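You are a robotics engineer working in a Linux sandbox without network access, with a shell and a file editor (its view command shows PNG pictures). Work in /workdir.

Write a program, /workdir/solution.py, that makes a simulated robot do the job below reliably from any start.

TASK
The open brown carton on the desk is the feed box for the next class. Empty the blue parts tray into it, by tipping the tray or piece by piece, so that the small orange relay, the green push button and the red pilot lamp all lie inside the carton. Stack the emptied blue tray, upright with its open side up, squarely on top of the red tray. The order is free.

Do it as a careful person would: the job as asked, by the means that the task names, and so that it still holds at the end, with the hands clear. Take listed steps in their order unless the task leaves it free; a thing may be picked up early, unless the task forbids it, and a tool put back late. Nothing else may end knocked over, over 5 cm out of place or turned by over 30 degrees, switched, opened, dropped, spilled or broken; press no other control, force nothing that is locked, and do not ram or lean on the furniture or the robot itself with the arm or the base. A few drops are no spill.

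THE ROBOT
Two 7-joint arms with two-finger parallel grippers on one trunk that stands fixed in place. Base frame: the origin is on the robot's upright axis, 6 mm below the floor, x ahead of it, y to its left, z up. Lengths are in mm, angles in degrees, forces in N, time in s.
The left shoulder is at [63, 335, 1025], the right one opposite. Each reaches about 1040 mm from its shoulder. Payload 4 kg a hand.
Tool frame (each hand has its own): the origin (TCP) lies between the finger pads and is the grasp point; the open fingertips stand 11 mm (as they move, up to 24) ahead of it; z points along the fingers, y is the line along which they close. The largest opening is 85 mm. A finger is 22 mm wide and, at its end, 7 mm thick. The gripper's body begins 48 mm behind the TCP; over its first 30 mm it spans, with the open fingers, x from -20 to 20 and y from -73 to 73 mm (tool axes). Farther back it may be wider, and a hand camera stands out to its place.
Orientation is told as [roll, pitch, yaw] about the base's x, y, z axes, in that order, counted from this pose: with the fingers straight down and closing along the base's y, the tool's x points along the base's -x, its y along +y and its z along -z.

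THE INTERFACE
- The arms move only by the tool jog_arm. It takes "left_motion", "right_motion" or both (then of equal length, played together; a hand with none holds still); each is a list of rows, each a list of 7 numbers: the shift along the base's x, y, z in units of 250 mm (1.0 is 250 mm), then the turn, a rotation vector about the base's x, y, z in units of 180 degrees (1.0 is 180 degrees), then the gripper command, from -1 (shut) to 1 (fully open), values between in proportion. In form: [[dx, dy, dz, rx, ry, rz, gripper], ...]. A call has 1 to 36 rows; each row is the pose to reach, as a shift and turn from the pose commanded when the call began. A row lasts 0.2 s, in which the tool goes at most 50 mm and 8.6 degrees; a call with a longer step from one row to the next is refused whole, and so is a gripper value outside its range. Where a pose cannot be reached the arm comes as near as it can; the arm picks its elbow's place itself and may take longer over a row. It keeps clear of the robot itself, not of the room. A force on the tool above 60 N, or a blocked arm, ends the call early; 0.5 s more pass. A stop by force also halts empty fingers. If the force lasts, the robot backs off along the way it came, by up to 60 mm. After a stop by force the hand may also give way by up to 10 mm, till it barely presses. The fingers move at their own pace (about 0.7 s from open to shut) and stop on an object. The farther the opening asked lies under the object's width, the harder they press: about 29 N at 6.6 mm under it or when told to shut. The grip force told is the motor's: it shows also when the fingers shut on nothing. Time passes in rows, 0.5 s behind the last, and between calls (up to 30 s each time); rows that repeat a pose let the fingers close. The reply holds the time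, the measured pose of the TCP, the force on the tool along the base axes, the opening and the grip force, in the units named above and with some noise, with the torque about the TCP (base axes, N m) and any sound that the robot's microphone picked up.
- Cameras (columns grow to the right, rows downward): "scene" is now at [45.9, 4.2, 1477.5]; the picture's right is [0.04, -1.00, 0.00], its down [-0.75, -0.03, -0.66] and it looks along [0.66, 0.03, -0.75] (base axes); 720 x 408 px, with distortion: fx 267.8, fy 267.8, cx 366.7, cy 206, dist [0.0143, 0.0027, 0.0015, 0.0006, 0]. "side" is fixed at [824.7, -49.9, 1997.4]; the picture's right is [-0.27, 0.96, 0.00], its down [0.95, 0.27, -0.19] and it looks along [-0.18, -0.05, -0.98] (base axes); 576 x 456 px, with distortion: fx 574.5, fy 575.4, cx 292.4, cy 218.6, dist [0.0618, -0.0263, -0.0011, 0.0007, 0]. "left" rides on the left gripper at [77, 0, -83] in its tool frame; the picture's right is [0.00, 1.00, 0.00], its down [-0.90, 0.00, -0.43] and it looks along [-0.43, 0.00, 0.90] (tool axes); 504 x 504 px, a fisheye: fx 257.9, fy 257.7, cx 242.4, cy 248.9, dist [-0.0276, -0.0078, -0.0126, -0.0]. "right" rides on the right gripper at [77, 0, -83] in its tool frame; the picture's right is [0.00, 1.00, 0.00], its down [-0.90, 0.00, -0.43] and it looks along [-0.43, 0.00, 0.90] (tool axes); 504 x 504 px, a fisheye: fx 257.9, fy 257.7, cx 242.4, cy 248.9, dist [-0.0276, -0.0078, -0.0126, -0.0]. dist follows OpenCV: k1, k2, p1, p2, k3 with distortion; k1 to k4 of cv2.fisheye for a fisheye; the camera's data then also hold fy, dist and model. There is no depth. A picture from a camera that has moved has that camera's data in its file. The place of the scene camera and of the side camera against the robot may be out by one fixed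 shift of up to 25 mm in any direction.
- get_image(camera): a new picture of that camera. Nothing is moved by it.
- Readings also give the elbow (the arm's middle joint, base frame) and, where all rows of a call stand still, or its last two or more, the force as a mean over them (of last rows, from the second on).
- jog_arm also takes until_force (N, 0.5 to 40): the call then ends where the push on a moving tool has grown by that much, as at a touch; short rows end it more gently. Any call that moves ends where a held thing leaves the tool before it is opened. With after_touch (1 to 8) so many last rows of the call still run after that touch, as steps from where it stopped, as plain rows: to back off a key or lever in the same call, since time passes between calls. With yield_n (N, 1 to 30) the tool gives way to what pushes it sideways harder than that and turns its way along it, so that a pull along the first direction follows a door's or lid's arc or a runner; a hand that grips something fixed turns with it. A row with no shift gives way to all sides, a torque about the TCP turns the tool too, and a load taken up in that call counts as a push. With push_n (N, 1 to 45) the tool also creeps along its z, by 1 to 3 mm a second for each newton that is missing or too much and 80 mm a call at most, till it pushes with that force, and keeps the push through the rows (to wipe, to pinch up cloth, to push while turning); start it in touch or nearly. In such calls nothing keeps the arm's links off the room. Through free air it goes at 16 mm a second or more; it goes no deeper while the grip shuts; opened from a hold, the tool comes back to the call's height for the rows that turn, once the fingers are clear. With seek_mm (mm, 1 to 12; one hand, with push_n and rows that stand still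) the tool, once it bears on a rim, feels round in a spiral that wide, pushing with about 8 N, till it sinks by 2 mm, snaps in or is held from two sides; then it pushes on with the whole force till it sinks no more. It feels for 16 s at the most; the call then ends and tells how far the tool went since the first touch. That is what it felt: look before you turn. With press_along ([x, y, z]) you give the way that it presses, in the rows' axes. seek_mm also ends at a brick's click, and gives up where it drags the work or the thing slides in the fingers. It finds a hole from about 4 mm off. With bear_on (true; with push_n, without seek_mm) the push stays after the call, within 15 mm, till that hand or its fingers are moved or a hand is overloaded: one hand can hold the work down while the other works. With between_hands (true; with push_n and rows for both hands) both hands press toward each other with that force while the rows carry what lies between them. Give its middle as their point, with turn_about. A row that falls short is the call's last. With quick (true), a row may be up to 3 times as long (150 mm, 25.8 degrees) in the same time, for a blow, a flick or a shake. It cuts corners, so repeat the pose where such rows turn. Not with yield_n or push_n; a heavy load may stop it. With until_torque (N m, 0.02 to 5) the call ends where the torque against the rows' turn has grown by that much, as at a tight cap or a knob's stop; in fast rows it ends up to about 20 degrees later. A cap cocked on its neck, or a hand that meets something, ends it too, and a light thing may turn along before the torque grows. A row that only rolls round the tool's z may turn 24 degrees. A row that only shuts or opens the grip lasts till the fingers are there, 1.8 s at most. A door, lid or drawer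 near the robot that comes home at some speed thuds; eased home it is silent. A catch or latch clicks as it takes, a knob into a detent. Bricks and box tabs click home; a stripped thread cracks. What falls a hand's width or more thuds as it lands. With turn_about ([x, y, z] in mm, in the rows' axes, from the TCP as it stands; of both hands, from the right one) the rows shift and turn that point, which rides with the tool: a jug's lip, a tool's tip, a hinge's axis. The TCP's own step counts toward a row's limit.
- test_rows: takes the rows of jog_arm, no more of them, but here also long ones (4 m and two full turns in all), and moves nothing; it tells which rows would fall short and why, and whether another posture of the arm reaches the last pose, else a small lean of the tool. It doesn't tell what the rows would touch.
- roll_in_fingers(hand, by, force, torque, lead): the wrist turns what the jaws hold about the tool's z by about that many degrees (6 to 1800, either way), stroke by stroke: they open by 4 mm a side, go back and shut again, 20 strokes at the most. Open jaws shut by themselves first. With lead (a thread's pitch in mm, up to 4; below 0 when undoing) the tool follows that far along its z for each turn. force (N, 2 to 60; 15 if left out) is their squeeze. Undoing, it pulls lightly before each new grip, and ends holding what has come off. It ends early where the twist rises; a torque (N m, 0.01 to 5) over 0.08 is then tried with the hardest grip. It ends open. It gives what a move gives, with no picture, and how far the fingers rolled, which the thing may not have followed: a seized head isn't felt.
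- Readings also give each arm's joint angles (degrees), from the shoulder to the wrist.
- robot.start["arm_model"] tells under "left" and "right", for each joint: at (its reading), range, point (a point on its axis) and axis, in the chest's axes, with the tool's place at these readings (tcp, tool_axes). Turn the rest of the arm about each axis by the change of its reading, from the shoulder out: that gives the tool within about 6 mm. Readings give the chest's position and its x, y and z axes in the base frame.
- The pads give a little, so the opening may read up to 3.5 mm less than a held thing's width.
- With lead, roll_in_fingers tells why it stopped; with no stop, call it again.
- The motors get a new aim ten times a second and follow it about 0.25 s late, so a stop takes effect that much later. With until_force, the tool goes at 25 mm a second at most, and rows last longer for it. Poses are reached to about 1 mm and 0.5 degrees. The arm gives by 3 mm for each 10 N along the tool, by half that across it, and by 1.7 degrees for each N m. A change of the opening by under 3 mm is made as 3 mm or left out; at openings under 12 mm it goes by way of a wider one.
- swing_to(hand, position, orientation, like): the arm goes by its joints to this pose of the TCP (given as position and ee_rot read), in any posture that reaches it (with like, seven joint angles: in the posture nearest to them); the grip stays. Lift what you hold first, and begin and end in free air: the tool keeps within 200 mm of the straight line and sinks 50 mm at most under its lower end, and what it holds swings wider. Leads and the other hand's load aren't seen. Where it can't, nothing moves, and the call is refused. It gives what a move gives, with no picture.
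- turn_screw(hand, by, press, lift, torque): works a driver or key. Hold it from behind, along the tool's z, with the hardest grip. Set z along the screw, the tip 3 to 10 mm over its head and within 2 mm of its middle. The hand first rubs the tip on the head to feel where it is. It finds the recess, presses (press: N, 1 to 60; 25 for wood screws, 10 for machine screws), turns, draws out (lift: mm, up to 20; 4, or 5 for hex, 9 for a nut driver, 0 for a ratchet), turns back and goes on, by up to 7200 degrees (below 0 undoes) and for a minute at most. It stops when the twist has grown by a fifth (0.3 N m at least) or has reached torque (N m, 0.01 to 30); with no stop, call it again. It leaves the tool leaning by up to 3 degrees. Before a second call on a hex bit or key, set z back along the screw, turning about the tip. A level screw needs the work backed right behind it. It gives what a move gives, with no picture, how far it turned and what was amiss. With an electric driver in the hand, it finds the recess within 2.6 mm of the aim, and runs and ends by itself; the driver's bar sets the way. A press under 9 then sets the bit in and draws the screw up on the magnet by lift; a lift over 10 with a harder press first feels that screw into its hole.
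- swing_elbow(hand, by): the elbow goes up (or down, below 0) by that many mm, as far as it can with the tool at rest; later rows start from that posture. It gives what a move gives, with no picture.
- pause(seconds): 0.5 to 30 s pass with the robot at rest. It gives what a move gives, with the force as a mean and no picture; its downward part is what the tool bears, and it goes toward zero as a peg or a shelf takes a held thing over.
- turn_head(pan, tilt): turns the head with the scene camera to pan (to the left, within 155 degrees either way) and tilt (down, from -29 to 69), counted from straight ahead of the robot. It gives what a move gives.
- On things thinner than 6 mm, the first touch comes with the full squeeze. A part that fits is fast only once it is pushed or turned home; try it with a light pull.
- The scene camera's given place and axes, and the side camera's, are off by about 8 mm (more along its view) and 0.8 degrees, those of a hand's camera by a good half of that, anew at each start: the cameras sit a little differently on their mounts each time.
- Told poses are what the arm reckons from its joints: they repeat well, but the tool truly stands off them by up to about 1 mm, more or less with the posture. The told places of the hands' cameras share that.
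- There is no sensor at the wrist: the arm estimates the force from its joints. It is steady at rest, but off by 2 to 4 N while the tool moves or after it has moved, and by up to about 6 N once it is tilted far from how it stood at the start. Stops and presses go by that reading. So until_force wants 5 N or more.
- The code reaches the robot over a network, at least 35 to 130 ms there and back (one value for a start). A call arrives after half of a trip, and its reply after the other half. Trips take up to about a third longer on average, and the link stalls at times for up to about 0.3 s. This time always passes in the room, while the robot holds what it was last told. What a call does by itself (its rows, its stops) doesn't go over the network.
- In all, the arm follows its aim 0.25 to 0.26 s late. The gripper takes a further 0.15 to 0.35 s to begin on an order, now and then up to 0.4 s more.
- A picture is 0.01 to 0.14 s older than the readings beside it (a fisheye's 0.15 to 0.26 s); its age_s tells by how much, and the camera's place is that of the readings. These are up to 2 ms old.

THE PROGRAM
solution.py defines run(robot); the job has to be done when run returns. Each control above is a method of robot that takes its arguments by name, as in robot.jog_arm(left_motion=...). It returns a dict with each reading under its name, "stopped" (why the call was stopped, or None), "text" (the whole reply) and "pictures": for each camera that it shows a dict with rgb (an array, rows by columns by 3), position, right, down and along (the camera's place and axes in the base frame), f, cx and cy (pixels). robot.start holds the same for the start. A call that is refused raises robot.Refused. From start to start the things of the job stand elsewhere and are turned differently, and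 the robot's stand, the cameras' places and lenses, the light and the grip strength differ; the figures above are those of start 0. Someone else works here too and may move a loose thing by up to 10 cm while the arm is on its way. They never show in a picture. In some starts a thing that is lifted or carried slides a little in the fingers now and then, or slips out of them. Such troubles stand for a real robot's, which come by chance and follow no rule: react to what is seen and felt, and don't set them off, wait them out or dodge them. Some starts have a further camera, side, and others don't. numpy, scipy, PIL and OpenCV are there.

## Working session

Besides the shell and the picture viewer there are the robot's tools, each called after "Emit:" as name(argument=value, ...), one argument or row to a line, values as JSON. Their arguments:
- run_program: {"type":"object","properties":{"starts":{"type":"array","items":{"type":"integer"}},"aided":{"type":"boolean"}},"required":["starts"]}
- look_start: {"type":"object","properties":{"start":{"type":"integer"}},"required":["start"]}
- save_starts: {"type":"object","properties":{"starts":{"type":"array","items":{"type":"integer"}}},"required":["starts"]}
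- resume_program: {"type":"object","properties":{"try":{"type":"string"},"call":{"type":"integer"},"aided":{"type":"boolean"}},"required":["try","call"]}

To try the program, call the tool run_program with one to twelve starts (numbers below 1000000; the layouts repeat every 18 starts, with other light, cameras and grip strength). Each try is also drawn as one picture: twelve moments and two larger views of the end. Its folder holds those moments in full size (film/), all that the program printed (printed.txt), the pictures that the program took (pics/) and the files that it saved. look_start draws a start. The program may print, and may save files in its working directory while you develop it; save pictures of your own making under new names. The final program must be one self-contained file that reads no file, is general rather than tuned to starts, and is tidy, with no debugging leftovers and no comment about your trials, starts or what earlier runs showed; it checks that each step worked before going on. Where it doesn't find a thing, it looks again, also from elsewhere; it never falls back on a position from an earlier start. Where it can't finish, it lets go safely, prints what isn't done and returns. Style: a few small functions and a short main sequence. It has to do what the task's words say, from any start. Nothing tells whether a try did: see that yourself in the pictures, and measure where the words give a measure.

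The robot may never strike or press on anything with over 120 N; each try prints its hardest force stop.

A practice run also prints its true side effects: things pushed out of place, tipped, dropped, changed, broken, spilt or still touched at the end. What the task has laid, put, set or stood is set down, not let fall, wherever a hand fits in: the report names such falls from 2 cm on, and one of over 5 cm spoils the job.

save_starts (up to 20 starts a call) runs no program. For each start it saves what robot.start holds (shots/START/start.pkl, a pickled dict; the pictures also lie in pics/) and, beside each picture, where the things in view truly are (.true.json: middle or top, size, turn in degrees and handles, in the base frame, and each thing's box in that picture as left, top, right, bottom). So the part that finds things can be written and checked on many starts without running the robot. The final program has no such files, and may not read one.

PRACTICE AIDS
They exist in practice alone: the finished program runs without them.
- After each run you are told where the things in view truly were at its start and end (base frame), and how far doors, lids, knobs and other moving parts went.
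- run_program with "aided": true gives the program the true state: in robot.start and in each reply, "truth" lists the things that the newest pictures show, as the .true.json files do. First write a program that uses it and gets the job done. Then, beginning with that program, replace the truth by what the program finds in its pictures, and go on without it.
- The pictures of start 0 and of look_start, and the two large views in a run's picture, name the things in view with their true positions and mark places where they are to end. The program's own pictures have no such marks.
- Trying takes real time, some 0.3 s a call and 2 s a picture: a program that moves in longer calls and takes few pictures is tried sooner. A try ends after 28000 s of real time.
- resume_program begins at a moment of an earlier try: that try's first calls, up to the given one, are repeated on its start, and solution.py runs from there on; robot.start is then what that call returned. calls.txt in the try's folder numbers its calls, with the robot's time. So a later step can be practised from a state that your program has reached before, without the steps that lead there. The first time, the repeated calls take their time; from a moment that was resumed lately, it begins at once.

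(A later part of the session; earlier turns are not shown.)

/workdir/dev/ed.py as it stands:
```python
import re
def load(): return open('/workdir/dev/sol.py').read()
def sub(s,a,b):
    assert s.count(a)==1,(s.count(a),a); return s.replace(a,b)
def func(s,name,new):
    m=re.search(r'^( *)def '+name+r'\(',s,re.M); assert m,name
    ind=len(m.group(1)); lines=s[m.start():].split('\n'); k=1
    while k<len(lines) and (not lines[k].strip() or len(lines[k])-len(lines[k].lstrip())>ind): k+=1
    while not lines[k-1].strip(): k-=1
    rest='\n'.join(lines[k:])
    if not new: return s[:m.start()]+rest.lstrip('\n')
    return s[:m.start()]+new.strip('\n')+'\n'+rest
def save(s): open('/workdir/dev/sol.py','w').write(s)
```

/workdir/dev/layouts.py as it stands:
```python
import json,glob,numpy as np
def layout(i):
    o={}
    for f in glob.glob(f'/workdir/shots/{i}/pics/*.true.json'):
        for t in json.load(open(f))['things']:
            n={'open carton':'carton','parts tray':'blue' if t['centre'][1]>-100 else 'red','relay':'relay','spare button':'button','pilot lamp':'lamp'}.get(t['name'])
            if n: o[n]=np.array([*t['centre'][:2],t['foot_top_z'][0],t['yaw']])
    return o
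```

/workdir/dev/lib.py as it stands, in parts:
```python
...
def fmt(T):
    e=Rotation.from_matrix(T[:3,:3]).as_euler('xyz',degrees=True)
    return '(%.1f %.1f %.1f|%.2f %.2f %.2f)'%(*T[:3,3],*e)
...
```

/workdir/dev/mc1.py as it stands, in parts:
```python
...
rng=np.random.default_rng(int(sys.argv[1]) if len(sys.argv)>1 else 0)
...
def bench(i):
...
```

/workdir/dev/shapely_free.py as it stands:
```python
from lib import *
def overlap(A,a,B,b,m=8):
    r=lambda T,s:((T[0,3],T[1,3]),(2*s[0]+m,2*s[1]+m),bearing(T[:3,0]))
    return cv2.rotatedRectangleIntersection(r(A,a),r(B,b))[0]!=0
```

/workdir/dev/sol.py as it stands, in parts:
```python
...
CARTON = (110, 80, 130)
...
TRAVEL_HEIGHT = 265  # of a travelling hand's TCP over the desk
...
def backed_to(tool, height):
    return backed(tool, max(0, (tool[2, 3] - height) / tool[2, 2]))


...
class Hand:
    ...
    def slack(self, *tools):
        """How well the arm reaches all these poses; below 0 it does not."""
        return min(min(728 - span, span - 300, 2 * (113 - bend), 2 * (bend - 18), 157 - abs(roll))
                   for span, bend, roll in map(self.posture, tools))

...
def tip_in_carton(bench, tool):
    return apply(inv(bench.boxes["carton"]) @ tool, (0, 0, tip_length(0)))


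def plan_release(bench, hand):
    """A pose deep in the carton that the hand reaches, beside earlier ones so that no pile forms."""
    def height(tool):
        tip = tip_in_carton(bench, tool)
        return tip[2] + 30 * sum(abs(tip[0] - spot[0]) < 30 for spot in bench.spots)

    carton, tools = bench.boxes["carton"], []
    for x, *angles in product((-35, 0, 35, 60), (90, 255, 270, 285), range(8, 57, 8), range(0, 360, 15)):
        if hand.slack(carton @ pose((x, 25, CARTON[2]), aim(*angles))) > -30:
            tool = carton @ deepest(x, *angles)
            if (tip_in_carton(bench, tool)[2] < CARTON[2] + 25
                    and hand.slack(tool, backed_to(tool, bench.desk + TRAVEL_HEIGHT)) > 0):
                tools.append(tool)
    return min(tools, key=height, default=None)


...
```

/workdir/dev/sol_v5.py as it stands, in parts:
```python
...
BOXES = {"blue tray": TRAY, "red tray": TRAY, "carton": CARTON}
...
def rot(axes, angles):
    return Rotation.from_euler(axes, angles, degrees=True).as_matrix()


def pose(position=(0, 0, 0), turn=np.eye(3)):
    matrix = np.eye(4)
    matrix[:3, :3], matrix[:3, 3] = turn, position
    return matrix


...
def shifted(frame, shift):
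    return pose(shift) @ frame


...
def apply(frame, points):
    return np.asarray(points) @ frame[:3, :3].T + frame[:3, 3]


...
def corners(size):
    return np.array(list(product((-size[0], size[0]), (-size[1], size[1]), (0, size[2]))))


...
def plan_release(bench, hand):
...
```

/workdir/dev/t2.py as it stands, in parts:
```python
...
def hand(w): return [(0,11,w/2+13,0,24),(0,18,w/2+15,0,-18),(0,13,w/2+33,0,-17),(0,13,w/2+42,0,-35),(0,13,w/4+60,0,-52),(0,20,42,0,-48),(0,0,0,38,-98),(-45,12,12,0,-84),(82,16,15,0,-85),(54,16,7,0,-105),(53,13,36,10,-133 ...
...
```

```bash
cd /workdir/dev; cat > mc3.py <<'E'
from mc1 import *
from shapely_free import overlap
import sol_v5 as old
res=Counter(); t0=time.time(); H=[]
for k in range(int(sys.argv[2])):
    b,L=bench(k%18); name='carton'
    if k>=18:
        for _ in range(200):
            a=rng.uniform(0,2*np.pi); d=rng.uniform(50,100); T=shifted(b.boxes[name],(d*np.cos(a),d*np.sin(a),0))@pose(turn=rot('z',rng.uniform(-25,25)))
            c=apply(inv(b.console)@T,corners(BOXES[name]))[:,0]
            if c.max()<-10 and c.min()>-400 and not any(overlap(T,BOXES[name],b.boxes[o],BOXES[o]) for o in BOXES if o!=name):
                b.boxes[name]=T; break
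    h=b.hands[0]; o=old.plan_release(b,h); row=[None if o is None else round(tip_in_carton(b,o)[2])]
    for i in range(3):
        t=plan_release(b,h)
        if t is None: row.append(None); continue
        b.spots.append(tip_in_carton(b,t)); row.append(b.spots[-1].round().astype(int).tolist())
    if None in row or max(r[2] for r in row[1:])>90 or k<18: print(k%18,fmt(b.boxes[name]),row,flush=True)
print((time.time()-t0)/(k+1))
E
python mc3.py 1 126
```

```text
0 (704.0 -119.0 816.0|0.00 0.00 92.00) [93, [30, 5, 95], [-13, 18, 99], [-46, 26, 117]]
1 (689.0 -63.0 810.0|0.00 0.00 -17.00) [89, [53, 27, 89], [11, 25, 89], [-27, 18, 100]]
2 (695.0 40.0 814.0|0.00 0.00 -110.00) [81, [0, 44, 81], [45, 36, 82], [-39, 43, 82]]
3 (761.0 -250.0 815.0|0.00 0.00 -24.00) [122, [7, 18, 122], [-39, 11, 137], [45, 30, 141]]
4 (752.0 -64.0 806.0|0.00 0.00 0.00) [99, [54, 31, 98], [18, 31, 100], [-28, 10, 101]]
5 (666.0 -37.0 801.0|0.00 0.00 96.00) [86, [31, 10, 89], [-1, 17, 90], [-46, 18, 93]]
6 (620.0 -24.0 815.0|0.00 0.00 6.00) [85, [6, 25, 84], [46, 32, 85], [-31, 26, 89]]
7 (707.0 -33.0 816.0|0.00 0.00 14.00) [97, [9, 11, 96], [-35, 1, 97], [54, 31, 98]]
8 (730.0 -54.0 802.0|0.00 0.00 6.00) [99, [54, 31, 98], [18, 31, 100], [-27, 18, 100]]
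9 (691.0 -33.0 804.0|0.00 0.00 -96.00) [81, [10, 36, 81], [-35, 43, 86], [50, 39, 91]]
10 (646.0 -103.0 811.0|0.00 0.00 2.00) [91, [53, 27, 89], [-30, 17, 90], [17, 26, 91]]
11 (692.0 23.0 814.0|0.00 0.00 3.00) [89, [11, 32, 85], [46, 25, 89], [-29, 18, 90]]
12 (641.0 -194.0 814.0|0.00 0.00 12.00) [112, [-31, 3, 101], [10, 11, 108], [42, 6, 112]]
13 (734.0 -132.0 820.0|0.00 0.00 2.00) [109, [10, 11, 108], [-28, 6, 112], [41, 8, 120]]
14 (638.0 -198.0 813.0|0.00 0.00 84.00) [93, [30, 5, 95], [-13, 18, 99], [-46, 26, 117]]
15 (661.0 -138.0 811.0|0.00 0.00 -3.00) [99, [17, 26, 91], [54, 31, 98], [-33, 1, 99]]
16 (721.0 -85.0 810.0|0.00 0.00 -21.00) [99, [53, 27, 89], [15, 39, 90], [-27, 18, 100]]
17 (701.0 -86.0 809.0|0.00 0.00 105.00) [90, [-10, 23, 95], [30, 5, 95], [-48, 18, 100]]
0 (766.2 -139.8 816.0|0.00 0.00 88.17) [105, [-20, 17, 105], [31, 10, 118], [-20, 17, 105]]
1 (722.0 -125.2 810.0|0.00 0.00 -14.52) [99, [54, 31, 98], [18, 31, 100], [-29, 21, 110]]
2 (781.4 55.1 814.0|0.00 0.00 -108.09) [90, [0, 56, 90], [44, 49, 91], [-35, 55, 91]]
3 (706.7 -233.7 815.0|0.00 0.00 -28.84) [109, [16, 34, 110], [47, 33, 116], [-34, 14, 127]]
4 (696.5 -69.6 806.0|0.00 0.00 6.17) [99, [17, 26, 91], [54, 31, 98], [-33, 1, 99]]
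5 (679.5 -116.5 801.0|0.00 0.00 116.86) [87, [-18, 27, 87], [30, 5, 95], [-54, 31, 98]]
7 (782.8 -1.7 816.0|0.00 0.00 31.63) [112, [7, 6, 112], [42, 6, 112], [-31, 12, 120]]
8 (784.4 18.9 802.0|0.00 0.00 15.16) [108, [18, 31, 100], [-28, 10, 101], [51, 34, 110]]
9 (704.8 -91.0 804.0|0.00 0.00 -80.88) [87, [5, 55, 89], [50, 39, 91], [-35, 55, 91]]
10 (702.0 -116.0 811.0|0.00 0.00 1.11) [99, [54, 31, 98], [18, 31, 100], [-28, 10, 101]]
11 (748.1 -20.7 814.0|0.00 0.00 7.48) [99, [54, 31, 98], [18, 31, 100], [-27, 18, 100]]
12 (723.7 -181.2 814.0|0.00 0.00 32.95) [152, [69, 82, 152], [69, 82, 152], [69, 82, 152]]
13 (760.0 -178.4 820.0|0.00 0.00 18.27) [149, [-8, 12, 140], [-45, 13, 143], [60, 86, 154]]
14 (701.1 -195.7 813.0|0.00 0.00 80.06) [102, [28, 3, 109], [-12, 15, 116], [28, 3, 109]]
15 (725.2 -87.6 811.0|0.00 0.00 -8.98) [99, [17, 26, 91], [54, 31, 98], [-27, 18, 100]]
17 (763.1 -87.5 809.0|0.00 0.00 92.84) [98, [-17, 17, 102], [28, 3, 109], [-17, 17, 102]]
0 (760.4 -91.1 816.0|0.00 0.00 105.16) [93, [-20, 18, 98], [28, 3, 109], [-20, 18, 98]]
1 (670.9 -116.4 810.0|0.00 0.00 -23.19) [89, [53, 27, 89], [15, 39, 90], [-27, 18, 100]]
2 (741.4 78.3 814.0|0.00 0.00 -120.81) [82, [0, 44, 81], [35, 43, 86], [-44, 49, 91]]
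3 (765.6 -329.7 815.0|0.00 0.00 -3.12) [149, [-53, 15, 147], [-53, 15, 147], [-53, 15, 147]]
4 (724.2 -133.7 806.0|0.00 0.00 -21.15) [99, [17, 26, 91], [54, 31, 98], [-28, 34, 112]]
5 (675.0 -112.8 801.0|0.00 0.00 78.45) [93, [33, 1, 97], [0, 1, 97], [-37, 2, 99]]
7 (739.2 -79.1 816.0|0.00 0.00 25.68) [112, [7, 6, 112], [42, 6, 112], [-31, 12, 120]]
8 (756.5 10.4 802.0|0.00 0.00 -7.41) [89, [53, 27, 89], [15, 39, 90], [-27, 18, 100]]
9 (728.7 -91.4 804.0|0.00 0.00 -72.27) [90, [15, 39, 90], [54, 31, 98], [-31, 51, 99]]
10 (688.1 -131.6 811.0|0.00 0.00 -7.82) [99, [17, 26, 91], [54, 31, 98], [-27, 18, 100]]
11 (755.1 22.6 814.0|0.00 0.00 20.45) [99, [-33, 1, 99], [18, 31, 100], [51, 34, 110]]
12 (683.5 -150.1 814.0|0.00 0.00 15.10) [112, [-31, 3, 101], [10, 11, 108], [42, 6, 112]]
13 (665.8 -73.9 820.0|0.00 0.00 7.26) [97, [17, 26, 91], [-32, 17, 91], [54, 31, 98]]
14 (725.4 -153.3 813.0|0.00 0.00 86.00) [98, [-17, 17, 102], [28, 3, 109], [-17, 17, 102]]
15 (719.0 -125.5 811.0|0.00 0.00 5.73) [109, [10, 11, 108], [51, 34, 110], [-28, 6, 112]]
16 (668.7 -109.9 810.0|0.00 0.00 1.60) [99, [17, 26, 91], [54, 31, 98], [-33, 1, 99]]
17 (743.7 -23.7 809.0|0.00 0.00 87.20) [93, [33, 1, 97], [-13, 18, 99], [33, 1, 97]]
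0 (691.0 -181.5 816.0|0.00 0.00 73.71) [111, [28, 3, 109], [-12, 15, 116], [28, 3, 109]]
1 (775.1 -88.5 810.0|0.00 0.00 -8.42) [109, [18, 31, 100], [51, 34, 110], [-28, 6, 112]]
2 (749.5 -40.2 814.0|0.00 0.00 -133.87) [103, [35, 55, 91], [-4, 55, 92], [-46, 53, 104]]
3 (709.9 -286.9 815.0|0.00 0.00 -35.78) [122, [12, 33, 115], [-38, 25, 135], [54, 18, 135]]
4 (705.1 -129.2 806.0|0.00 0.00 -23.30) [99, [17, 26, 91], [54, 31, 98], [-27, 18, 100]]
5 (715.3 -80.7 801.0|0.00 0.00 72.07) [104, [60, 2, 104], [28, 3, 109], [-3, 10, 112]]
6 (705.3 -44.1 815.0|0.00 0.00 -2.11) [99, [53, 27, 89], [17, 26, 91], [-33, 1, 99]]
7 (753.8 18.2 816.0|0.00 0.00 5.96) [99, [17, 26, 91], [54, 31, 98], [-27, 18, 100]]
8 (785.5 -6.2 802.0|0.00 0.00 -14.40) [99, [17, 26, 91], [54, 31, 98], [-27, 18, 100]]
9 (722.5 -116.6 804.0|0.00 0.00 -75.23) [99, [15, 39, 90], [54, 31, 98], [-31, 51, 99]]
10 (698.7 -95.0 811.0|0.00 0.00 25.22) [97, [-35, 1, 97], [4, 3, 101], [44, 11, 108]]
12 (706.1 -170.2 814.0|0.00 0.00 15.02) [112, [-28, 6, 112], [7, 6, 112], [41, 8, 120]]
13 (688.5 -174.9 820.0|0.00 0.00 -3.04) [109, [10, 11, 108], [51, 34, 110], [-28, 6, 112]]
14 (715.9 -224.9 813.0|0.00 0.00 88.25) [105, [-20, 17, 105], [36, 11, 132], [-20, 17, 105]]
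15 (709.2 -117.0 811.0|0.00 0.00 -17.43) [99, [17, 26, 91], [54, 31, 98], [-27, 18, 100]]
17 (752.2 -70.6 809.0|0.00 0.00 84.00) [102, [-17, 17, 102], [28, 3, 109], [-17, 17, 102]]
0 (702.6 -175.3 816.0|0.00 0.00 107.32) [90, [-20, 18, 98], [-53, 35, 108], [28, 3, 109]]
1 (717.8 -114.4 810.0|0.00 0.00 -10.65) [99, [17, 26, 91], [54, 31, 98], [-28, 10, 101]]
2 (759.6 0.5 814.0|0.00 0.00 -119.82) [90, [0, 56, 90], [-44, 49, 91], [35, 55, 91]]
3 (707.4 -302.3 815.0|0.00 0.00 -47.15) [122, [12, 33, 115], [-38, 25, 135], [51, 18, 138]]
4 (778.2 -109.6 806.0|0.00 0.00 16.38) [120, [-28, 6, 112], [6, 8, 120], [54, 18, 135]]
5 (703.0 -125.8 801.0|0.00 0.00 104.22) [90, [30, 5, 95], [-15, 18, 95], [-53, 35, 108]]
7 (726.3 31.8 816.0|0.00 0.00 16.17) [97, [17, 26, 91], [-32, 17, 91], [54, 31, 98]]
8 (679.6 -29.4 802.0|0.00 0.00 29.29) [89, [-35, 12, 90], [1, 17, 90], [44, 12, 97]]
10 (731.2 -133.8 811.0|0.00 0.00 25.98) [120, [-31, 12, 120], [2, 18, 127], [52, 12, 140]]
11 (762.1 17.5 814.0|0.00 0.00 -7.01) [99, [53, 27, 89], [15, 39, 90], [-27, 18, 100]]
12 (679.8 -123.2 814.0|0.00 0.00 -11.07) [99, [17, 26, 91], [54, 31, 98], [-27, 18, 100]]
13 (784.7 -99.0 820.0|0.00 0.00 26.58) [149, [-8, 12, 140], [27, 12, 140], [-45, 13, 143]]
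14 (633.3 -128.6 813.0|0.00 0.00 85.67) [90, [31, 22, 89], [-10, 23, 95], [-48, 18, 100]]
15 (695.9 -84.6 811.0|0.00 0.00 -6.98) [99, [53, 27, 89], [17, 26, 91], [-27, 18, 100]]
16 (776.3 -42.6 810.0|0.00 0.00 -39.14) [99, [15, 39, 90], [54, 31, 98], [-28, 45, 106]]
17 (748.9 -3.1 809.0|0.00 0.00 87.86) [93, [35, 1, 97], [-13, 18, 99], [35, 1, 97]]
0 (707.0 -184.6 816.0|0.00 0.00 85.06) [102, [-17, 17, 102], [28, 3, 109], [-17, 17, 102]]
1 (667.1 -158.7 810.0|0.00 0.00 -3.86) [99, [54, 31, 98], [18, 31, 100], [-28, 10, 101]]
3 (824.9 -242.0 815.0|0.00 0.00 -9.96) [149, [-45, 13, 143], [-45, 13, 143], [-45, 13, 143]]
4 (685.2 -77.6 806.0|0.00 0.00 19.13) [97, [9, 11, 96], [-35, 1, 97], [48, 18, 100]]
5 (750.7 -77.1 801.0|0.00 0.00 77.78) [111, [28, 3, 109], [-12, 15, 116], [28, 3, 109]]
6 (677.6 -14.7 815.0|0.00 0.00 18.47) [90, [53, 27, 89], [-29, 18, 90], [17, 26, 91]]
7 (763.7 0.1 816.0|0.00 0.00 1.76) [99, [17, 26, 91], [54, 31, 98], [-27, 18, 100]]
9 (757.0 -89.2 804.0|0.00 0.00 -100.60) [111, [-35, 58, 111], [0, 58, 111], [40, 54, 115]]
10 (692.1 -48.7 811.0|0.00 0.00 3.75) [99, [53, 27, 89], [17, 26, 91], [-35, 1, 97]]
11 (744.1 20.5 814.0|0.00 0.00 19.33) [99, [9, 11, 96], [-35, 1, 97], [54, 31, 98]]
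12 (665.1 -146.2 814.0|0.00 0.00 -9.28) [99, [17, 26, 91], [54, 31, 98], [-27, 18, 100]]
13 (783.4 -109.1 820.0|0.00 0.00 18.70) [136, [2, 18, 127], [55, 11, 136], [-39, 11, 137]]
14 (724.0 -208.3 813.0|0.00 0.00 100.52) [102, [-17, 17, 102], [28, 3, 109], [-17, 17, 102]]
16 (725.3 -33.4 810.0|0.00 0.00 -7.49) [89, [53, 27, 89], [15, 39, 90], [-27, 18, 100]]
17 (759.4 -104.8 809.0|0.00 0.00 88.13) [102, [-17, 17, 102], [28, 3, 109], [-17, 17, 102]]
0 (672.8 -74.7 816.0|0.00 0.00 99.49) [88, [31, 22, 89], [-16, 34, 92], [-54, 31, 98]]
1 (751.0 -136.4 810.0|0.00 0.00 4.75) [112, [12, 18, 111], [-28, 6, 112], [58, 18, 133]]
2 (755.9 85.7 814.0|0.00 0.00 -92.20) [88, [-35, 43, 86], [-5, 56, 89], [44, 49, 91]]
3 (715.2 -229.4 815.0|0.00 0.00 -38.38) [109, [16, 34, 110], [51, 34, 110], [-34, 14, 127]]
4 (755.6 -121.8 806.0|0.00 0.00 -15.02) [109, [18, 31, 100], [51, 34, 110], [-28, 6, 112]]
5 (694.7 -127.1 801.0|0.00 0.00 119.91) [87, [-18, 27, 87], [-54, 31, 98], [29, 4, 98]]
7 (709.6 31.7 816.0|0.00 0.00 36.85) [90, [-35, 12, 90], [44, 12, 97], [0, 1, 97]]
9 (740.8 22.0 804.0|0.00 0.00 -103.09) [90, [0, 56, 90], [-44, 49, 91], [44, 49, 91]]
10 (712.0 -132.4 811.0|0.00 0.00 13.50) [112, [10, 11, 108], [-28, 6, 112], [42, 6, 112]]
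11 (777.1 -7.0 814.0|0.00 0.00 -7.74) [99, [17, 26, 91], [54, 31, 98], [-27, 18, 100]]
12 (738.7 -198.0 814.0|0.00 0.00 -8.81) [120, [-28, 6, 112], [12, 33, 115], [54, 18, 135]]
13 (784.9 -120.3 820.0|0.00 0.00 20.42) [149, [-39, 11, 137], [-8, 12, 140], [27, 12, 140]]
14 (721.4 -155.5 813.0|0.00 0.00 102.42) [93, [-20, 18, 98], [28, 3, 109], [-20, 18, 98]]
15 (711.2 -111.2 811.0|0.00 0.00 9.52) [109, [-28, 10, 101], [10, 11, 108], [44, 11, 108]]
16 (776.5 -38.7 810.0|0.00 0.00 -40.51) [99, [15, 39, 90], [54, 31, 98], [-28, 45, 106]]
17 (774.0 -50.7 809.0|0.00 0.00 117.61) [90, [-15, 26, 95], [-53, 35, 108], [28, 3, 109]]
0.7064559535374717
```

```bash
cd /workdir/dev; python - <<'E'
from ed import *
s=load()
s=sub(s,'''            if (tip_in_carton(bench, tool)[2] < CARTON[2] + 25
                    and hand.slack(tool, backed_to(tool, bench.desk + TRAVEL_HEIGHT)) > 0):
                tools.append(tool)''','''            in_mouth = (abs(tip_in_carton(bench, tool)) < np.add(CARTON, (-35, -27, 25))).all()
            if in_mouth and hand.slack(tool, backed_to(tool, bench.desk + TRAVEL_HEIGHT)) > 0:
                tools.append(tool)''')
save(s)
E
sed -i 's/max(r\[2\] for r in row\[1:\])>90 or k<18/max(r[2] for r in row[1:])>135 or k%18 in (2,9)/' mc3.py; python mc3.py 1 180
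```

```text
2 (695.0 40.0 814.0|0.00 0.00 -110.00) [81, [0, 44, 81], [45, 36, 82], [-39, 43, 82]]
3 (761.0 -250.0 815.0|0.00 0.00 -24.00) [122, [7, 18, 122], [-39, 11, 137], [45, 30, 141]]
9 (691.0 -33.0 804.0|0.00 0.00 -96.00) [81, [10, 36, 81], [-35, 43, 86], [50, 39, 91]]
2 (781.4 55.1 814.0|0.00 0.00 -108.09) [90, [44, 49, 91], [-31, 51, 99], [44, 49, 91]]
9 (704.8 -91.0 804.0|0.00 0.00 -80.88) [87, [15, 39, 90], [50, 39, 91], [-31, 51, 99]]
12 (723.7 -181.2 814.0|0.00 0.00 32.95) [152, None, None, None]
13 (760.0 -178.4 820.0|0.00 0.00 18.27) [149, [-8, 12, 140], [-45, 13, 143], [-8, 12, 140]]
2 (741.4 78.3 814.0|0.00 0.00 -120.81) [82, [0, 44, 81], [35, 43, 86], [-44, 49, 91]]
3 (765.6 -329.7 815.0|0.00 0.00 -3.12) [149, [-53, 15, 147], [-53, 15, 147], [-53, 15, 147]]
9 (728.7 -91.4 804.0|0.00 0.00 -72.27) [90, [15, 39, 90], [54, 31, 98], [-31, 51, 99]]
2 (749.5 -40.2 814.0|0.00 0.00 -133.87) [103, [-9, 49, 92], [31, 51, 99], [-47, 49, 113]]
9 (722.5 -116.6 804.0|0.00 0.00 -75.23) [99, [15, 39, 90], [54, 31, 98], [-31, 51, 99]]
2 (759.6 0.5 814.0|0.00 0.00 -119.82) [90, [-44, 49, 91], [-9, 49, 92], [31, 51, 99]]
3 (707.4 -302.3 815.0|0.00 0.00 -47.15) [122, [12, 33, 115], [-38, 25, 135], [51, 18, 138]]
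9 (658.0 -118.5 804.0|0.00 0.00 -103.13) [87, [15, 39, 90], [50, 39, 91], [-32, 41, 91]]
10 (731.2 -133.8 811.0|0.00 0.00 25.98) [120, [-31, 12, 120], [2, 18, 127], [52, 12, 140]]
13 (784.7 -99.0 820.0|0.00 0.00 26.58) [149, [-8, 12, 140], [27, 12, 140], [-45, 13, 143]]
2 (673.3 -43.4 814.0|0.00 0.00 -94.74) [81, [0, 44, 81], [-39, 43, 82], [42, 42, 83]]
3 (824.9 -242.0 815.0|0.00 0.00 -9.96) [149, [-45, 13, 143], [-45, 13, 143], [-45, 13, 143]]
9 (757.0 -89.2 804.0|0.00 0.00 -100.60) [111, [13, 49, 113], [63, 52, 127], [-34, 43, 128]]
13 (783.4 -109.1 820.0|0.00 0.00 18.70) [136, [2, 18, 127], [55, 11, 136], [-39, 11, 137]]
2 (755.9 85.7 814.0|0.00 0.00 -92.20) [88, [-35, 43, 86], [15, 39, 90], [47, 46, 92]]
9 (740.8 22.0 804.0|0.00 0.00 -103.09) [90, [-44, 49, 91], [44, 49, 91], [12, 46, 91]]
13 (784.9 -120.3 820.0|0.00 0.00 20.42) [149, [-39, 11, 137], [-8, 12, 140], [27, 12, 140]]
2 (769.2 -19.7 814.0|0.00 0.00 -133.81) [103, [31, 51, 99], [-13, 49, 113], [-47, 49, 113]]
3 (778.8 -317.0 815.0|0.00 0.00 -6.10) [149, [-53, 15, 147], [-53, 15, 147], [-53, 15, 147]]
9 (746.0 -19.3 804.0|0.00 0.00 -80.70) [87, [15, 39, 90], [47, 46, 92], [-31, 51, 99]]
14 (723.8 -176.6 813.0|0.00 0.00 71.00) [123, [45, 15, 143], [-2, 19, 153], [45, 15, 143]]
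0 (761.5 -135.3 816.0|0.00 0.00 82.81) [114, [-12, 15, 116], [31, 10, 118], [62, 16, 145]]
2 (706.0 -14.9 814.0|0.00 0.00 -124.20) [90, [35, 43, 86], [-44, 49, 91], [-12, 46, 91]]
9 (640.9 23.9 804.0|0.00 0.00 -82.26) [73, [0, 30, 73], [39, 28, 77], [-39, 28, 79]]
12 (716.0 -212.0 814.0|0.00 0.00 35.39) [152, None, None, None]
2 (754.5 24.4 814.0|0.00 0.00 -106.61) [90, [-44, 49, 91], [44, 49, 91], [9, 49, 92]]
9 (652.7 30.6 804.0|0.00 0.00 -110.99) [73, [0, 30, 73], [39, 28, 77], [-39, 28, 79]]
12 (737.6 -181.2 814.0|0.00 0.00 19.04) [149, [-8, 12, 140], [27, 12, 140], [-45, 13, 143]]
0.6695725838343303
```

```bash
cd /workdir/dev; cat sol.py tail.py > ../solution.py; cat sm3.sh; df -h /workdir | tail -1
```

```text
#!/bin/bash
cd /workdir/runs
for r in $1_*; do echo -n "== ${r#*start}: "; grep -E '^[a-z]|STOP|NOTE|SWING' $r/log.txt | grep -vE 'ELBOW|heard: thud$|^(has_gone.*False|stow.*True|pick|find_part|best_way.*\||plan_release.*\||survey|take_tray.*True|cpu|stacked|plan_grip)|(set_on_red|drag)/feel.*force on the tool' | sed -E 's/ q \[[^]]*\]//; s/STOP stopped in row [0-9]+ \([a-z]+ hand\): the force on the tool changed.*/TOUCH/; s/STOP stopped in row [0-9]+ \([a-z]+ hand\): the held.*/SLIP/; s/^(drag|set_on_red|has_gone|take_tray).*/\1/; s/ [0-9]+s$//; s/\.[0-9]//g; s/ t[0-9]+//' | cut -c1-160 | tr '\n' ';' | tr -s ' '; echo; done
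/dev/vda        252G   12G   70G  14% /
```

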